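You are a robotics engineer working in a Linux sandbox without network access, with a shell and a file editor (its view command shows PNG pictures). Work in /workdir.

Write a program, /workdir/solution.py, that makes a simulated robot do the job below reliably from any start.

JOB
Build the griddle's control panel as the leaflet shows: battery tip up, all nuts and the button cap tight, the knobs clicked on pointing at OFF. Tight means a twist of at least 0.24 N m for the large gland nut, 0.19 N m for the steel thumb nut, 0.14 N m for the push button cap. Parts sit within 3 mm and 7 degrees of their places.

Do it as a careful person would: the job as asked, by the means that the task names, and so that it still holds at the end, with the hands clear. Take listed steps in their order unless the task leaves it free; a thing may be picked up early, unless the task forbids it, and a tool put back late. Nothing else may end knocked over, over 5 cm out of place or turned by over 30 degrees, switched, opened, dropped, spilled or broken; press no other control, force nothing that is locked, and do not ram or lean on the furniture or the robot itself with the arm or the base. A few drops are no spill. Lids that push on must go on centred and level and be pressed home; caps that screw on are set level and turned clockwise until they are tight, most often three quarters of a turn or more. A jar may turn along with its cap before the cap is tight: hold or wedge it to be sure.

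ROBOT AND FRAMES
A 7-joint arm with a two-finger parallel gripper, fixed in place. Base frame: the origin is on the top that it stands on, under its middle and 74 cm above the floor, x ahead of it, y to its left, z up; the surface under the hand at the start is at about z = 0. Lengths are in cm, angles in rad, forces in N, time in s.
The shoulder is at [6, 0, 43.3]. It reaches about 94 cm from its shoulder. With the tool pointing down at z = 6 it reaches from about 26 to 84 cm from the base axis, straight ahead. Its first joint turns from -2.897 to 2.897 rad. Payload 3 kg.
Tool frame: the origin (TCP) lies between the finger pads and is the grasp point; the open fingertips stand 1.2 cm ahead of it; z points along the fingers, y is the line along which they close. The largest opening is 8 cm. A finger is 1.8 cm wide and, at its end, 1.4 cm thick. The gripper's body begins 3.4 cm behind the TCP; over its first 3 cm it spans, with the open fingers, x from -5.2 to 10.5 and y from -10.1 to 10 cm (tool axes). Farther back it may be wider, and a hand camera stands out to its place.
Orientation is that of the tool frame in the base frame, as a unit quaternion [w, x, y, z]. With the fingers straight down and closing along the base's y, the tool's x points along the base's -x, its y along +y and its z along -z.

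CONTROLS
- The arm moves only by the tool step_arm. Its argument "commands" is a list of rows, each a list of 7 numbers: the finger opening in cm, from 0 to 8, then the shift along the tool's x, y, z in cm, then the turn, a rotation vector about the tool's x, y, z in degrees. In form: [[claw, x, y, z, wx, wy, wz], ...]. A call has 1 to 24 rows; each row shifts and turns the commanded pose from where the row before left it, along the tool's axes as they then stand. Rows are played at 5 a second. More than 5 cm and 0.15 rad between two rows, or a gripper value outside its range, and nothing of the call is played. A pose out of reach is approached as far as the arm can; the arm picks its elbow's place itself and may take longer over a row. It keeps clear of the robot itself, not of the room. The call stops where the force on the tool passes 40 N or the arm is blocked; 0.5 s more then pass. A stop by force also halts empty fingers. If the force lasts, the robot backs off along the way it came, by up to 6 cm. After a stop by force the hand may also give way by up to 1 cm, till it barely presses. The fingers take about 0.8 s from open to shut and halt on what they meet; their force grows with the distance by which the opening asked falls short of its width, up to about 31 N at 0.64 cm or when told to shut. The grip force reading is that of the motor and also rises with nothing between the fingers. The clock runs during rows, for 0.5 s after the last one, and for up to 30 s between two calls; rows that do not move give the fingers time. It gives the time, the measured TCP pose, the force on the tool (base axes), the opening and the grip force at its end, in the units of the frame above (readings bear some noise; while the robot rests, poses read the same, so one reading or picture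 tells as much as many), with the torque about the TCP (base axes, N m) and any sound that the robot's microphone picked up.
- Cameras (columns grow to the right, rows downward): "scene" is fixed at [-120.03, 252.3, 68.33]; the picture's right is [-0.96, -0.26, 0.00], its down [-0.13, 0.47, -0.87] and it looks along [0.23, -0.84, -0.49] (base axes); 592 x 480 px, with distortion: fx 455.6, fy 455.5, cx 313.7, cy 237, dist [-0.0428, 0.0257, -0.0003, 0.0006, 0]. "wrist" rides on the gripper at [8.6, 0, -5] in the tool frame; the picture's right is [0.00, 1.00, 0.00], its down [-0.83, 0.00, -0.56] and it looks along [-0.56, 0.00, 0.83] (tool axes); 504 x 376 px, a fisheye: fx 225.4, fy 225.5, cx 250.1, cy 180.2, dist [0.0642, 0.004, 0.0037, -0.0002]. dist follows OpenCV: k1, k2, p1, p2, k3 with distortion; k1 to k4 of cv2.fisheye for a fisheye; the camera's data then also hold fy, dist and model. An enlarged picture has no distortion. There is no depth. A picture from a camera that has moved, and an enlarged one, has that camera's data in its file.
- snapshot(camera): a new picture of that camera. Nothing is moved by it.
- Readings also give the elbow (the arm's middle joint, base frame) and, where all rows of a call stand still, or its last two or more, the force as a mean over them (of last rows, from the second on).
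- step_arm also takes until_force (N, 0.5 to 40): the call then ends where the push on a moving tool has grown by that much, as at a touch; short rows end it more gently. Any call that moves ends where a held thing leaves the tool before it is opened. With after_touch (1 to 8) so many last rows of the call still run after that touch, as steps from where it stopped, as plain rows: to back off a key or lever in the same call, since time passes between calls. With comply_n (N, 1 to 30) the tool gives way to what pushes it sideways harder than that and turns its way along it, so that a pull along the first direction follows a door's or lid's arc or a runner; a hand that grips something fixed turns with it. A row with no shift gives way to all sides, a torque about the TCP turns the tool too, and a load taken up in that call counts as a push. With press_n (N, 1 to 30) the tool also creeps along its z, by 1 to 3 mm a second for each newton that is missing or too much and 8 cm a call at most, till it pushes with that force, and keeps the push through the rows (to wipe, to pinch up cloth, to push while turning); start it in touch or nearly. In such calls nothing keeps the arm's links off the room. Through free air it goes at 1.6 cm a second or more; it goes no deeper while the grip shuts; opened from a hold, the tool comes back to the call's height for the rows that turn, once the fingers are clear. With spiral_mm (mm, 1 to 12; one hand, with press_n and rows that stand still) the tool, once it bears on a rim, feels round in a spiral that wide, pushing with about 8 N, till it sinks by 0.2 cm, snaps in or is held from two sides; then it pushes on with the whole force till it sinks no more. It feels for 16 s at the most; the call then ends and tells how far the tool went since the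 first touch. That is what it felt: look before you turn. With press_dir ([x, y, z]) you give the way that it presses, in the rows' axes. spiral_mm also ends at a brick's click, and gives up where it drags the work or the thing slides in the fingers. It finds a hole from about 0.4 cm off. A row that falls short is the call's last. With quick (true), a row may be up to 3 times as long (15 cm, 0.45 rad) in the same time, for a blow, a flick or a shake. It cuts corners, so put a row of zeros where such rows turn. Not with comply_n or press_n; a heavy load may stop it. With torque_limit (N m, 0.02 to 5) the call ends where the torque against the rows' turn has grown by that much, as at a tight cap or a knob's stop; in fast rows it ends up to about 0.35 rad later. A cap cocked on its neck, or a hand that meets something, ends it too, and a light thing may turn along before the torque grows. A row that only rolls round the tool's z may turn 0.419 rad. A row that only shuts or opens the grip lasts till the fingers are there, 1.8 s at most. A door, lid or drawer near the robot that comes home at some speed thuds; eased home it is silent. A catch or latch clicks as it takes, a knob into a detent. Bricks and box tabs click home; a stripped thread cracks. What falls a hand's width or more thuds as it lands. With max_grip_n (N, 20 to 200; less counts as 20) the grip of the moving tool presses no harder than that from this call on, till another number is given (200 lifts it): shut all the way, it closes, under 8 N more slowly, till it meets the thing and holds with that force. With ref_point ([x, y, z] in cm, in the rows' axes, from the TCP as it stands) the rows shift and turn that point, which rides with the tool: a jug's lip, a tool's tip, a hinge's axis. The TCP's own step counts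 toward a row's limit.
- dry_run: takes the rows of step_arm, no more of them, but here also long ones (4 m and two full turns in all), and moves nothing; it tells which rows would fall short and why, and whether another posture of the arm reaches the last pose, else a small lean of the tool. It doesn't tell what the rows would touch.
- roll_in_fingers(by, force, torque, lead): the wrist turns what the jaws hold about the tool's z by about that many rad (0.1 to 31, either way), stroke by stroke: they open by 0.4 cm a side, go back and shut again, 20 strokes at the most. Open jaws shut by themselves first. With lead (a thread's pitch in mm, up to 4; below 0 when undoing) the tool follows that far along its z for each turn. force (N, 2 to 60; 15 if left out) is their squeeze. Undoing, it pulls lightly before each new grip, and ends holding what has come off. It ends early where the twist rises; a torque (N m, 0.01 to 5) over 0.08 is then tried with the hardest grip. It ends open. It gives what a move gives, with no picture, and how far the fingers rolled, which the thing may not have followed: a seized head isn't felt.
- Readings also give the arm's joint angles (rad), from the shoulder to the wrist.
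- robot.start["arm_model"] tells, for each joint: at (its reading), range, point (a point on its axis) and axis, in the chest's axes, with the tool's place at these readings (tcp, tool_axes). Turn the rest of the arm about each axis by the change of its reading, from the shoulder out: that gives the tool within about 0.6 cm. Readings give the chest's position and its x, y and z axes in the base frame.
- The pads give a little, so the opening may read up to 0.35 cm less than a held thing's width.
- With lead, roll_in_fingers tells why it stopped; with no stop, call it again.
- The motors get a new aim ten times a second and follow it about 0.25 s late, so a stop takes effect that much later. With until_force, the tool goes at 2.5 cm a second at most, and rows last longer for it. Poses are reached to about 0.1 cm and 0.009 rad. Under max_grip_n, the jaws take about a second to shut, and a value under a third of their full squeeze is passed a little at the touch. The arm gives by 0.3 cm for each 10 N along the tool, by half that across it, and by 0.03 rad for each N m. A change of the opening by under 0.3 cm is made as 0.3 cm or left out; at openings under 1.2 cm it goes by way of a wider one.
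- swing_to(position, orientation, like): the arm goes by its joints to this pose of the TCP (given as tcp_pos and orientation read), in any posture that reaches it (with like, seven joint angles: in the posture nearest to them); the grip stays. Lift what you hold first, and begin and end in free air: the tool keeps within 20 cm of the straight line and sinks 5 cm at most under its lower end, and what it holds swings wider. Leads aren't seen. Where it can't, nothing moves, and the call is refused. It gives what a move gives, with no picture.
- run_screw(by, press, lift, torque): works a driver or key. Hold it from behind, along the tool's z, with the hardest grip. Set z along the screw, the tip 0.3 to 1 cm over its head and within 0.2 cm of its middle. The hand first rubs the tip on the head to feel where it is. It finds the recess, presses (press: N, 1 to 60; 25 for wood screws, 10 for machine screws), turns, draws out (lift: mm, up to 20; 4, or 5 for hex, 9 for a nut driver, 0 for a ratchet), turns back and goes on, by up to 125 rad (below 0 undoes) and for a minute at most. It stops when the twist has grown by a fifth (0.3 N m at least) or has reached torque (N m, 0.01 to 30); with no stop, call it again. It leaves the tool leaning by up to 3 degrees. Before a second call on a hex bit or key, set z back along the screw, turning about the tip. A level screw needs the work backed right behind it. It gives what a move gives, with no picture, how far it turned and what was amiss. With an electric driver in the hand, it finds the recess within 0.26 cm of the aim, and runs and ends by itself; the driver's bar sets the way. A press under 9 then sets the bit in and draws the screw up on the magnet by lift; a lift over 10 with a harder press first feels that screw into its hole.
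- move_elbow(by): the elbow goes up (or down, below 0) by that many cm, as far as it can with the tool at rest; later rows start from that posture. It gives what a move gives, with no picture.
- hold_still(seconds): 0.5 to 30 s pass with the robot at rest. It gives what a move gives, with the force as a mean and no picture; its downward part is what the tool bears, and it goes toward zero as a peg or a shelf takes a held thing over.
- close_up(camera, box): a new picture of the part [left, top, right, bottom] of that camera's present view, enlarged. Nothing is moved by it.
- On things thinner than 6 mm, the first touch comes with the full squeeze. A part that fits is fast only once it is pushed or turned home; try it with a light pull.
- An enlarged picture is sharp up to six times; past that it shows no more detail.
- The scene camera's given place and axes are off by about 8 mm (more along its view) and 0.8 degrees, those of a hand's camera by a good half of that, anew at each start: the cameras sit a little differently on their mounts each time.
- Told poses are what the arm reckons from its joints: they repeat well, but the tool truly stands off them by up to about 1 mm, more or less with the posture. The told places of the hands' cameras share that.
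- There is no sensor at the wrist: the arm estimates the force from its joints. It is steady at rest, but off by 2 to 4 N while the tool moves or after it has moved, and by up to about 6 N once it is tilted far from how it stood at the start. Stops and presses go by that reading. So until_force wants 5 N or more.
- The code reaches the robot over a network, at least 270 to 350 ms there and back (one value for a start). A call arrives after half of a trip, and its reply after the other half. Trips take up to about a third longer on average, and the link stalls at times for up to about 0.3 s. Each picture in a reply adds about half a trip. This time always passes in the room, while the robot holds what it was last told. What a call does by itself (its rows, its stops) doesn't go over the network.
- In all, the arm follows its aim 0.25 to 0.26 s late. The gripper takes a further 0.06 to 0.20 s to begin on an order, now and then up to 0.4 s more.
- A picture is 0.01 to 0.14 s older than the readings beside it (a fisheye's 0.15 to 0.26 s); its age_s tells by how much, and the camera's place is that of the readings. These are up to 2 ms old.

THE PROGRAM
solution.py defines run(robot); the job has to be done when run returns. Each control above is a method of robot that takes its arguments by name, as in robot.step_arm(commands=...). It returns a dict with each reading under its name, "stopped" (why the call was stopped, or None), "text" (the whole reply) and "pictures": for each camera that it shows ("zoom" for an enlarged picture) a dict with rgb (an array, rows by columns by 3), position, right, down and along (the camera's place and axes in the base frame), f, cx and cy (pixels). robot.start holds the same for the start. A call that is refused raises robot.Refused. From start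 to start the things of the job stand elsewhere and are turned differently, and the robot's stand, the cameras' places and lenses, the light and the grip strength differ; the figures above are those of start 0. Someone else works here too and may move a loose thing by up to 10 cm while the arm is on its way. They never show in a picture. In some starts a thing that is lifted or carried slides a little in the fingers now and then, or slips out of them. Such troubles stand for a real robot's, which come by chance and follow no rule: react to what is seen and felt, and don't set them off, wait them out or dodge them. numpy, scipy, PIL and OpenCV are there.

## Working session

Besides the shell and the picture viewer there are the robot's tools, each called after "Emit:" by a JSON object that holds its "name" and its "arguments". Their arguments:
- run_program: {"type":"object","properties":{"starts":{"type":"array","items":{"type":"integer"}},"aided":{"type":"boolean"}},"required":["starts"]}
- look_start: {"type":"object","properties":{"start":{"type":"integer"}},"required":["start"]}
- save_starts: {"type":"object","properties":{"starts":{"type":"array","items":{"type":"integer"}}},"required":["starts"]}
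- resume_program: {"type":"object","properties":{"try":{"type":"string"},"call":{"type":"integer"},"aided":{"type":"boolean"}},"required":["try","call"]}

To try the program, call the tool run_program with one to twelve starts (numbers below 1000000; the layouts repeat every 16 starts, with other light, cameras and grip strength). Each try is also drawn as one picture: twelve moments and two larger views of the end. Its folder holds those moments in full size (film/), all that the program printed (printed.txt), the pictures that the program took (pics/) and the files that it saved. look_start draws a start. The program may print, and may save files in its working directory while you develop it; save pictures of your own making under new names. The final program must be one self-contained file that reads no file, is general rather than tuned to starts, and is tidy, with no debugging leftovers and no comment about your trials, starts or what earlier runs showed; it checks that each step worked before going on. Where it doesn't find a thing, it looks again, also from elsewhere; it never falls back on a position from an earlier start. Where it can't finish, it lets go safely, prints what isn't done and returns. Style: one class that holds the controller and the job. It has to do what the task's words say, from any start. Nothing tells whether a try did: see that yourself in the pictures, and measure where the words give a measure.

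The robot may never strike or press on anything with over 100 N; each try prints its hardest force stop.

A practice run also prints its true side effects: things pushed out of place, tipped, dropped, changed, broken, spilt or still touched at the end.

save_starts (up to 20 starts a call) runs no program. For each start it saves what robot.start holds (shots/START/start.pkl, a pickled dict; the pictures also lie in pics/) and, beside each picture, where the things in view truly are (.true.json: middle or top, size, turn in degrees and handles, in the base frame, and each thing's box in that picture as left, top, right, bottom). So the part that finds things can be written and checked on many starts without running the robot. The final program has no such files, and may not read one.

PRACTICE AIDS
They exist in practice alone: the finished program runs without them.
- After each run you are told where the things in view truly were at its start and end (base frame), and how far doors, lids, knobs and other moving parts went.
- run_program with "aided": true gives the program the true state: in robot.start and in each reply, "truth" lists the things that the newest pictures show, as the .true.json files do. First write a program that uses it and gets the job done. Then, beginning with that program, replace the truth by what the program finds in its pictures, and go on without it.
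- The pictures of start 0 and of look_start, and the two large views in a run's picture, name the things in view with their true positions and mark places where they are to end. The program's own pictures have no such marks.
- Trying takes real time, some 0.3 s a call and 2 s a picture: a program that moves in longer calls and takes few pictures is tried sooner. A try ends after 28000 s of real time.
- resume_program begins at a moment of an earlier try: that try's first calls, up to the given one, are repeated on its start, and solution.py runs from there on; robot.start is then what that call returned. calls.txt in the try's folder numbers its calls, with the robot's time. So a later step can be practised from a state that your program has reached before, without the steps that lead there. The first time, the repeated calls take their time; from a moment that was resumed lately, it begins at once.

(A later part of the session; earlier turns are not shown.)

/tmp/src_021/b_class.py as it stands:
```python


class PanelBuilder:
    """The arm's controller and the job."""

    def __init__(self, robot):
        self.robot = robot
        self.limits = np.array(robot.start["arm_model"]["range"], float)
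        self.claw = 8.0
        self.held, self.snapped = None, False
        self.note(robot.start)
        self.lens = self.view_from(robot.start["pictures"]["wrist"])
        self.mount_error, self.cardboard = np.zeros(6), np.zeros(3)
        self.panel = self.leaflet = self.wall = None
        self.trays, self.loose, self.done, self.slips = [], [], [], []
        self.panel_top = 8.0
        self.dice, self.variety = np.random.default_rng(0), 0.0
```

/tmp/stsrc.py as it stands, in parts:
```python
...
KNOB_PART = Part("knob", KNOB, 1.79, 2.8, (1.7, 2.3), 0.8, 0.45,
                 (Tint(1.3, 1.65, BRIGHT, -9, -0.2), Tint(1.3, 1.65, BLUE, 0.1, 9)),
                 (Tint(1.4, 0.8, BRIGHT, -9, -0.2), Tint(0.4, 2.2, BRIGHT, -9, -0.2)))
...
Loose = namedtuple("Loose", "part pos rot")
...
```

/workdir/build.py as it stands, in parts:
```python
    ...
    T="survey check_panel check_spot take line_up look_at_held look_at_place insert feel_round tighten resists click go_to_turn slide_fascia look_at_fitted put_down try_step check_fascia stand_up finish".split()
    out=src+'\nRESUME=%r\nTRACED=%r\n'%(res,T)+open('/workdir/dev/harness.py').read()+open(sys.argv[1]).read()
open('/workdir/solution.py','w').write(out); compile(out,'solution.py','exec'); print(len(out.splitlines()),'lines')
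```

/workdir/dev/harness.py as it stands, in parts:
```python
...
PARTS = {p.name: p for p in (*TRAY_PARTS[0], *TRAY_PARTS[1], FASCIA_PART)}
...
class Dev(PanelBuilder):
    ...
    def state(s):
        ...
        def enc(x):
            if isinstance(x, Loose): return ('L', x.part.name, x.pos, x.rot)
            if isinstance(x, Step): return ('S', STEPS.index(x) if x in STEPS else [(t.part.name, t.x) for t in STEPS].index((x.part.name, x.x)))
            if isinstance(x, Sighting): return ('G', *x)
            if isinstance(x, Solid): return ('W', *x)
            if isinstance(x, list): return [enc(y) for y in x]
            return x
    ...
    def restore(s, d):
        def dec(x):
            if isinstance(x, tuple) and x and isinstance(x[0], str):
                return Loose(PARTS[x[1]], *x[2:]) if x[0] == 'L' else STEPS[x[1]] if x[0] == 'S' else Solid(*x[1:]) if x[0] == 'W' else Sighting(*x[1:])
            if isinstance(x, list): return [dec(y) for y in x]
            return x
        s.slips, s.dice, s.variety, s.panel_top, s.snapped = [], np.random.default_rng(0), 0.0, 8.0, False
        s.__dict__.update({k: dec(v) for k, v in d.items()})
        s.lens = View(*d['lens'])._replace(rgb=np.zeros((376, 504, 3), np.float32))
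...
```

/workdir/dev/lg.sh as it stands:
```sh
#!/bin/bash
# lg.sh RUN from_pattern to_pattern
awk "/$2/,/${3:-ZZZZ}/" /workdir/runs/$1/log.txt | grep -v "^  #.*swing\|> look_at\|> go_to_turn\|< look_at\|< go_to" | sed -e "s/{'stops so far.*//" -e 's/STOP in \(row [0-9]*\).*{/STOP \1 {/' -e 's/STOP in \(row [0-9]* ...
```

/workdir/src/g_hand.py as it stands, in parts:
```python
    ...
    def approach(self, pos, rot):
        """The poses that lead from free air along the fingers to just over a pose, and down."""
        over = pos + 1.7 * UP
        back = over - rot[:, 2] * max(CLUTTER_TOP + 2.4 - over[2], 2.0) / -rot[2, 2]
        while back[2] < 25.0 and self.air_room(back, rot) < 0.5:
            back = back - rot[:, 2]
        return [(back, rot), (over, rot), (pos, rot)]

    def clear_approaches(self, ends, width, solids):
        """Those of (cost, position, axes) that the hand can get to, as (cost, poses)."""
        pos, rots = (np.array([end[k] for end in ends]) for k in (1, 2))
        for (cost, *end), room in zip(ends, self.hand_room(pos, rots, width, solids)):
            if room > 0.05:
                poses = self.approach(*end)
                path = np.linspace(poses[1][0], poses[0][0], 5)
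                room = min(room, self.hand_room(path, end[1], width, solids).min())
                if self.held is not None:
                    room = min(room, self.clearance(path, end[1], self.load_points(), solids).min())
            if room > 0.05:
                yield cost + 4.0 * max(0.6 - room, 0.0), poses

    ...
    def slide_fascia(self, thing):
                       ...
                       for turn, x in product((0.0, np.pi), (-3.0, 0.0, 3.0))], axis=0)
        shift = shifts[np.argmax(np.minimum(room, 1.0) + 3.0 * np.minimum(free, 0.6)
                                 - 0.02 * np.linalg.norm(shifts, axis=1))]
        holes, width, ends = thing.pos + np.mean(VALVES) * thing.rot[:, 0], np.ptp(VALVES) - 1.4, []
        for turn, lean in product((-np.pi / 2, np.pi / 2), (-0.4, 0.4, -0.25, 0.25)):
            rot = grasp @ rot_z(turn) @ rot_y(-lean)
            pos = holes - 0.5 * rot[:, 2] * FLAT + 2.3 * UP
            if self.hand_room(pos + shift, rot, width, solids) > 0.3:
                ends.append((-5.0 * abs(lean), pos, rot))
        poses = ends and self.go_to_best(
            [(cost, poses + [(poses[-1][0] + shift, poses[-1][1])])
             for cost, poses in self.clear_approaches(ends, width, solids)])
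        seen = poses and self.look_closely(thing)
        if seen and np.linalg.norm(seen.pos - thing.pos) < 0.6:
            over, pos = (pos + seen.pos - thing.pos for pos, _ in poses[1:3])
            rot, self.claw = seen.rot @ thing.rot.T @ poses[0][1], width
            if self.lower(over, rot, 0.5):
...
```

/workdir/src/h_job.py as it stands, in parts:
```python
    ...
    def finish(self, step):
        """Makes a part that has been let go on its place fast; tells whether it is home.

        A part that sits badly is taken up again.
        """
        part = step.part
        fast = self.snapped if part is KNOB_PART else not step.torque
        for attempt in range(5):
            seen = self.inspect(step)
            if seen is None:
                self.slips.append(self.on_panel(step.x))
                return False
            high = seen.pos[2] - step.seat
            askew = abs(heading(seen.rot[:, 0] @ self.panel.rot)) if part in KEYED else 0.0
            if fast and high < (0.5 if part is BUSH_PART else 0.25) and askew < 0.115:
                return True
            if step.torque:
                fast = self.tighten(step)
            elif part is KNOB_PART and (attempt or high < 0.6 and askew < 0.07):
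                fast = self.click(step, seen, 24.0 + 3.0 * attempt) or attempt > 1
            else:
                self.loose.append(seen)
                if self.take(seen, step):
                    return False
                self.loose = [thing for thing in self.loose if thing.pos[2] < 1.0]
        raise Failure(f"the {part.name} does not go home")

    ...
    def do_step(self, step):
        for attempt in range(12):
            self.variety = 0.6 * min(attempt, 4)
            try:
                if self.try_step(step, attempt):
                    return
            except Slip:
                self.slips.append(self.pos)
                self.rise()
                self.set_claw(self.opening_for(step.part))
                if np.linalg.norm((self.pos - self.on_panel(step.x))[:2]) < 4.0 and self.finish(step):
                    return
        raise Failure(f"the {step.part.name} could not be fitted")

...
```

```bash
cd /workdir; dev/lg.sh 022_start20 "CHECKPOINT 105" "CHECKPOINT 158" | head -48; dev/lg.sh 022_start20 "CHECKPOINT 290" "CHECKPOINT 344" | head -64
```

```text
CHECKPOINT 105 before seal bush
> try_step ('seal bush', 7.2) 
     locate TRAY v108 s0.87 55.98 14.42 0.00 d -0.02 0.07 0.00 yaw -135.2
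   stock: fascia [ 41.5 -15.8  -0. ]; gland nut [47.9 12.5  0.4]; gland nut [60.2 22.5  0.4]; seal bush [57.4 29.8  0. ]; battery [63.9  9.9
> take ('seal bush', array([57.43, 29.82,  0.  ])) ('seal bush', 7.2)
     locate BUSH v111 s0.72 57.40 29.84 0.00 d -0.04 0.02 0.00 yaw -0.0
  #112 t218 until=7.0 15r c2.6 [0.07 -0.01 7.29 -0d] > 57.46 29.82 3.88 F -2 0 0.7 Tz -0.03 w2.54  
  #113 t220 until=7.0 6r c2.6 [0.03 0.06 1.68 0d] > 57.41 29.92 2.58 F -2 0 2.1 Tz 0.10 w2.54 STOP row 6 force
  #114 t222 5r c2.6 [0.07 -0.05 -8.62 -0d] > 57.35 29.72 11.18 F -2 0 0.0 Tz -0.03 w2.54  
< take False
< try_step False
> try_step ('seal bush', 7.2) 
     locate TRAY v116 s0.86 55.96 14.45 0.00 d -0.02 0.03 0.00 yaw -135.1
   stock: fascia [ 41.5 -15.8  -0. ]; gland nut [47.9 12.5  0.4]; gland nut [60.2 22.5  0.4]; battery [63.9  9.9  0.4]; seal bush [57.4 29.9
> take ('seal bush', array([57.39, 29.87,  0.  ])) ('seal bush', 7.2)
     locate BUSH v119 s0.71 57.43 29.85 0.00 d 0.04 -0.02 0.00 yaw -0.0
  #120 t232 until=7.0 15r c2.6 [0.06 -0.10 7.26 0d] > 57.53 29.79 4.03 F -1 -1 2.0 Tz 0.04 w2.54  
  #121 t234 until=7.0 7r c2.6 [0.03 0.12 1.83 0d] > 57.49 29.96 2.57 F -1 -1 1.7 Tz 0.13 w2.54 STOP row 7 force
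  #122 t236 5r c2.6 [0.12 -0.03 -8.63 0d] > 57.32 29.73 11.20 F -1 -1 0.2 Tz 0.00 w2.54  
< take False
< try_step False
> try_step ('seal bush', 7.2) 
     locate TRAY v124 s0.83 56.06 14.38 0.00 d 0.10 -0.07 -0.00 yaw -134.9
   stock: fascia [ 41.5 -15.8  -0. ]; gland nut [47.9 12.5  0.4]; gland nut [60.3 22.5  0.4]; battery [63.9  9.9  0.4]; seal bush [57.5 29.9
> take ('seal bush', array([57.47, 29.85,  0.  ])) ('seal bush', 7.2)
     locate BUSH v127 s0.71 57.45 29.89 0.00 d -0.01 0.04 0.00 yaw -0.0
  #128 t246 until=7.0 15r c2.6 [-0.02 -0.00 7.32 0d] > 57.51 29.90 3.89 F -2 -0 1.0 Tz 0.01 w2.54  
  #129 t249 until=7.0 6r c2.6 [0.05 0.03 1.69 0d] > 57.46 29.89 2.60 F -2 -1 1.1 Tz -0.03 w2.54 STOP row 6 force
  #130 t250 5r c2.6 [-0.00 0.01 -8.60 0d] > 57.39 29.89 11.12 F -2 -0 -0.6 Tz -0.04 w2.54  
< take False
< try_step False
> try_step ('seal bush', 7.2) 
     locate TRAY v132 s0.87 56.11 14.44 0.00 d 0.06 0.06 0.00 yaw -135.1
   stock: fascia [ 41.5 -15.8  -0. ]; gland nut [47.9 12.5  0.4]; gland nut [60.3 22.5  0.4]; battery [64.   9.8  0.4]; seal bush [57.5 29.8
> take ('seal bush', array([57.53, 29.84,  0.  ])) ('seal bush', 7.2)
     locate BUSH v135 s0.70 57.47 29.93 0.00 d -0.06 0.09 0.00 yaw -0.0
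  #136 t261 until=7.0 15r c2.6 [-0.02 0.12 7.26 0d] > 57.47 29.93 3.99 F -4 1 2.1 Tz 0.15 w2.54  
  #137 t263 until=7.0 6r c2.6 [0.01 0.00 1.79 0d] > 57.49 29.97 2.56 F -3 1 0.0 Tz -0.07 w2.54 STOP row 6 force
  #138 t265 5r c2.6 [0.06 -0.01 -8.64 0d] > 57.41 29.91 11.18 F -3 -2 -1.4 Tz 0.00 w2.54  
< take False
< try_step False
> try_step ('seal bush', 7.2) 
     locate TRAY v140 s0.88 56.09 14.37 0.00 d -0.02 -0.06 0.00 yaw -135.5
   stock: fascia [ 41.5 -15.8  -0. ]; gland nut [48.  12.5  0.4]; gland nut [60.4 22.5  0.4]; battery [64.   9.8  0.4]; seal bush [57.6 29.8
> take ('seal bush', array([57.57, 29.78,  0.  ])) ('seal bush', 7.2)
     locate BUSH v143 s0.71 57.46 29.90 0.00 d -0.11 0.12 0.00 yaw -0.0
  #144 t274 until=7.0 15r c2.6 [0.03 0.12 7.30 -0d] > 57.66 30.05 3.84 F -2 0 1.8 Tz 0.06 w2.54  
  #145 t276 until=7.0 6r c2.6 [-0.01 0.03 1.64 0d] > 57.60 30.08 2.25 F -3 0 2.7 Tz 0.15 w2.54  
CHECKPOINT 290 before fascia
> try_step ('fascia', 0.0) 
> check_panel
     locate station v293 s0.64 29.87 -2.15 -0.00 d -0.12 -0.03 0.00 yaw -138.3
< check_panel True
> check_fascia
     hunt FASCIA v295 s0.87 41.99 -15.50 -0.00 d 0.49 0.29 0.00 yaw -135.4
     fit FASCIA v295 s0.87 41.99 -15.50 -0.00 d 0.00 0.00 -0.00 yaw -135.4
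     fit LEAFLET v296 s0.75 41.01 -24.27 0.00 d 0.11 -0.02 0.00 yaw -136.7
< check_fascia None
> take ('fascia', array([ 41.99, -15.5 ,  -0.  ])) ('fascia', 0.0)
> slide_fascia ('fascia', array([ 41.99, -15.5 ,  -0.  ]))
     locate FASCIA v299 s0.89 42.04 -15.44 -0.00 d 0.05 0.06 -0.00 yaw -135.4
  #300 t596 until=7.0 16r c5.8 [-0.10 0.09 7.85 0d] > 39.77 -18.07 3.96 F -2 -1 3.0 Tz 0.03 w5.83  
  #301 t602 until=6.0 22r c5.8 [-0.77 -0.14 2.02 -0d] > 39.60 -18.19 2.18 F -2 1 2.8 Tz 0.07 w5.83 STOP row 22 force
  #302 t603 1r c5.8 [0.06 -0.00 -0.14 0d] > 39.58 -18.15 2.33 F -2 1 0.9 Tz 0.09 w5.83  
  #303 t606 until=12.0 13r c5.8 [3.45 -0.01 1.46 0d] > 37.78 -16.39 2.56 F -0 -1 4.0 Tz 0.06 w5.82 STOP row 11 force
  #304 t607 1r c5.8 [0.78 -0.01 -1.84 0d] > 37.78 -16.36 4.32 F -2 -0 0.2 Tz -0.02 w5.83  
  #305 t608 3r c5.8 [2.53 -0.04 -5.99 0d] > 37.84 -16.35 10.89 F -2 1 1.0 Tz -0.06 w5.83  
< slide_fascia None
< take False
< try_step False
> try_step ('fascia', 0.0) 
> check_panel
     locate station v307 s0.64 29.87 -2.13 -0.00 d 0.00 0.02 0.00 yaw -138.4
< check_panel True
> check_fascia
     hunt FASCIA v309 s0.84 40.91 -14.45 0.00 d -1.13 0.98 0.00 yaw -136.8
     fit FASCIA v309 s0.84 40.91 -14.45 0.00 d -0.00 0.00 0.00 yaw -136.8
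     fit LEAFLET v310 s0.47 41.10 -24.40 0.00 d 0.09 -0.13 0.00 yaw -136.7
< check_fascia None
> take ('fascia', array([ 40.91, -14.45,   0.  ])) ('fascia', 0.0)
> slide_fascia ('fascia', array([ 40.91, -14.45,   0.  ]))
     locate FASCIA v313 s0.90 40.90 -14.30 -0.00 d -0.01 0.15 -0.00 yaw -136.7
  #314 t638 until=7.0 16r c5.8 [0.09 0.12 7.88 -0d] > 38.41 -16.84 4.08 F -2 0 1.1 Tz 0.10 w5.83  
  #315 t644 until=6.0 23r c5.8 [-0.93 -0.04 2.08 -0d] > 38.47 -16.83 2.20 F -2 0 1.7 Tz 0.08 w5.83 STOP row 22 force
  #316 t645 1r c5.8 [0.06 -0.00 -0.14 0d] > 38.48 -16.84 2.38 F -1 1 0.7 Tz 0.11 w5.83  
  #317 t647 until=12.0 8r c5.8 [2.07 0.00 0.88 0d] > 36.98 -15.32 2.56 F 0 -1 7.1 Tz 0.03 w5.83  
  #318 t649 1r c5.8 [0.77 0.01 -1.85 0d] > 36.96 -15.31 4.35 F -5 2 -0.2 Tz 0.08 w5.83  
  #319 t650 3r c5.8 [2.52 0.00 -5.99 0d] > 36.93 -15.31 10.86 F -1 -1 0.2 Tz -0.09 w5.83  
< slide_fascia None
< take False
< try_step False
> try_step ('fascia', 0.0) 
> check_panel
     locate station v321 s0.64 29.88 -2.17 -0.00 d 0.01 -0.03 -0.00 yaw -138.4
< check_panel True
> check_fascia
     hunt FASCIA v323 s0.84 40.01 -13.52 0.00 d -0.89 0.78 0.00 yaw -137.5
     fit FASCIA v323 s0.84 40.01 -13.52 0.00 d 0.00 -0.00 0.00 yaw -137.5
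     fit LEAFLET v324 s0.47 41.14 -24.33 0.00 d 0.13 -0.06 0.00 yaw -136.7
< check_fascia None
> take ('fascia', array([ 40.01, -13.52,   0.  ])) ('fascia', 0.0)
     locate FASCIA v327 s0.88 40.11 -13.35 -0.00 d 0.09 0.17 -0.00 yaw -137.4
  #328 t668 until=7.0 17r c6.6 [0.19 -0.02 8.02 -0d] > 40.09 -13.44 3.23 F -1 -0 0.5 Tz -0.02 w6.63  
  #329 t670 until=7.0 6r c6.6 [0.07 -0.05 1.78 -0d] > 40.12 -13.34 1.43 F -1 1 0.8 Tz -0.14 w6.63  
  #330 t672 1r c0.0 [0.00 0.00 0.00 0d] > 40.10 -13.38 1.45 F -3 -1 -0.8 Tz 0.11 w5.59  
  #331 t674 6r c0.0 [0.02 -0.01 -10.20 0d] > 40.10 -13.23 11.64 F -2 0 -4.9 Tz 0.01 w5.59  
< take True
> line_up ('fascia', 0.0)
   REFUSED swing_to  it found no way there; nothing moved
   REFUSED swing_to  it found no way there; nothing moved
     locate FASCIA v336 s0.43 35.37 -8.54 13.26 d -0.09 -0.01 -0.05 yaw -138.2 tilt 0.2
     fit FASCIA v336 s0.56 35.37 -8.55 13.28 d 0.01 -0.01 0.02 yaw -138.1 tilt 0.3
```

```bash
cd /workdir; python - <<'E'
p='src/g_hand.py'; s=open(p).read()
s=s.replace("ends.append((-5.0 * abs(lean), pos, rot))","ends.append((4.0 * (rot[:, 2] @ shift > 0) - 5.0 * abs(lean), pos, rot))")
s=s.replace('''            if room > 0.05:
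                poses = self.approach(*end)''','''            if room > self.margin:
                poses = self.approach(*end)''')
s=s.replace('''            if room > 0.05:
                yield cost''','''            if room > self.margin:
                yield cost''')
open(p,'w').write(s)
p='src/h_job.py'; s=open(p).read()
s=s.replace("self.variety = 0.6 * min(attempt, 4)","self.variety, self.margin = 0.6 * min(attempt, 4), 0.3 if attempt % 3 == 2 else 0.05")
s=s.replace("elif part is KNOB_PART and (attempt or high < 0.6 and askew < 0.07):","elif part is KNOB_PART and (self.snapped or high < 0.6 and askew < 0.06 + 0.015 * attempt):")
open(p,'w').write(s)
p='src/b_class.py'; s=open(p).read()
s=s.replace("self.dice, self.variety = np.random.default_rng(0), 0.0","self.dice, self.variety, self.margin = np.random.default_rng(0), 0.0, 0.05")
open(p,'w').write(s)
p='dev/harness.py'; s=open(p).read()
s=s.replace("        s.__dict__.update({k: dec(v)","        s.margin, s.tumbled = 0.05, []\n        s.__dict__.update({k: dec(v)")
s=s.replace("            if isinstance(x, Sighting): return ('G', *x)","            if isinstance(x, Part): return ('P', x.name)\n            if isinstance(x, Sighting): return ('G', *x)")
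s=s.replace("                return Loose(PARTS[x[1]], *x[2:]) if x[0] == 'L' else","                return PARTS[x[1]] if x[0] == 'P' else Loose(PARTS[x[1]], *x[2:]) if x[0] == 'L' else")
open(p,'w').write(s)
E
OMP_NUM_THREADS=1 python dev/fall.py CLOSE
```

```text
5:264 battery  t 90>159 s0.46 d[ 0.7  0.1 -0. ] 1s         | 6:268 battery  t  0>  0 s0.00 d[ 0.2 -0.2  2.5] 0s        
2:285 battery  t 64>134 s0.70 d[ 0.5 -0.3 -0.6] 1s         | 5:259 bezel    t180>176 s0.69 d[-0.  -0.1 -0.2] 1s        
6:260 bezel    t180>165 s0.59 d[-0.   0.  -0.3] 1s         | 6:266 bezel    t155> 25 s0.72 d[-0.3  0.  -0.4] 1s        
2:271 bezel    t  0>  2 s0.67 d[ 0.   0.2 -0.1] 1s         | 2:278 bezel    t 24> 21 s0.84 d[-0.   0.1 -0.4] 1s        
5:280 button c t180>162 s0.74 d[ 0.4 -0.1 -0.3] 1s         | 6:278 button c t  0>  6 s0.79 d[ 0.  -0.1  0.1] 2s        
2:300 button c t  0>  6 s0.84 d[0.1 0.1 0.2] 1s            | 5:266 gland nu t  0>  1 s0.64 d[ 0.1 -0.   0.1] 1s        
5:275 gland nu t 90> 89 s0.67 d[ 0.1 -0.  -0.1] 1s         | 6:274 gland nu t 50> 49 s0.90 d[-0.1 -0.  -0.1] 1s        
2:287 gland nu t  0> 11 s0.87 d[ 0.1  0.2 -0.1] 1s         | 2:294 gland nu t180>178 s0.85 d[-0.   0.1 -0.2] 1s        
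5:271 knob     t  0>  3 s0.69 d[ 0.1 -0.1 -0. ] 1s         | 5:278 knob     t 28>  7 s0.47 d[-0.  0. -0.] 1s           
6:272 knob     t180>179 s0.88 d[ 0.   0.  -0.3] 1s         | 6:276 knob     t  0>  8 s0.63 d[ 0.  -0.1 -0. ] 1s        
2:292 knob     t134>134 s0.82 d[-0.   0.1 -0.2] 1s         | 2:298 knob     t  0>  9 s0.73 d[-0.   0.1 -0. ] 1s        
5:256 seal bus t  0>178 s0.96 d[ 0.1 -0.   0.5] 1s         | 6:258 seal bus t 64> 63 s0.86 d[-0.1 -0.   0. ] 1s        
6:264 seal bus t 75> 76 s0.62 d[-0.1 -0.   0.2] 1s         | 2:269 seal bus t 90> 80 s0.77 d[0.1 0.1 0. ] 1s           
2:276 seal bus t 90> 91 s0.68 d[ 0.   0.1 -0.1] 1s         | 5:268 thumb nu t 47> 46 s0.68 d[ 0.1 -0.1  0.2] 1s        
6:270 thumb nu t180>156 s0.48 d[ 0.1 -0.   0.2] 1s         | 2:290 thumb nu t180> 11 s0.55 d[ 0.2  0.2 -0.9] 1s        
2:296 thumb nu t 49> 49 s0.66 d[-0.  0.  0.] 1s            | 5:254 valve sp t 93> 92 s0.73 d[ 0.1 -0.  -0.2] 1s        
5:262 valve sp t 93> 93 s0.74 d[ 0.1 -0.  -0. ] 1s         | 6:256 valve sp t 94>100 s0.67 d[-0.   0.1 -0.1] 1s        
6:262 valve sp t 78> 88 s0.57 d[ 0.1 -0.1 -0.4] 1s         | 2:267 valve sp t 93> 99 s0.70 d[ 0.1  0.2 -0.4] 1s        
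2:274 valve sp t 93> 92 s0.74 d[ 0.   0.1 -0.2] 1s        
```

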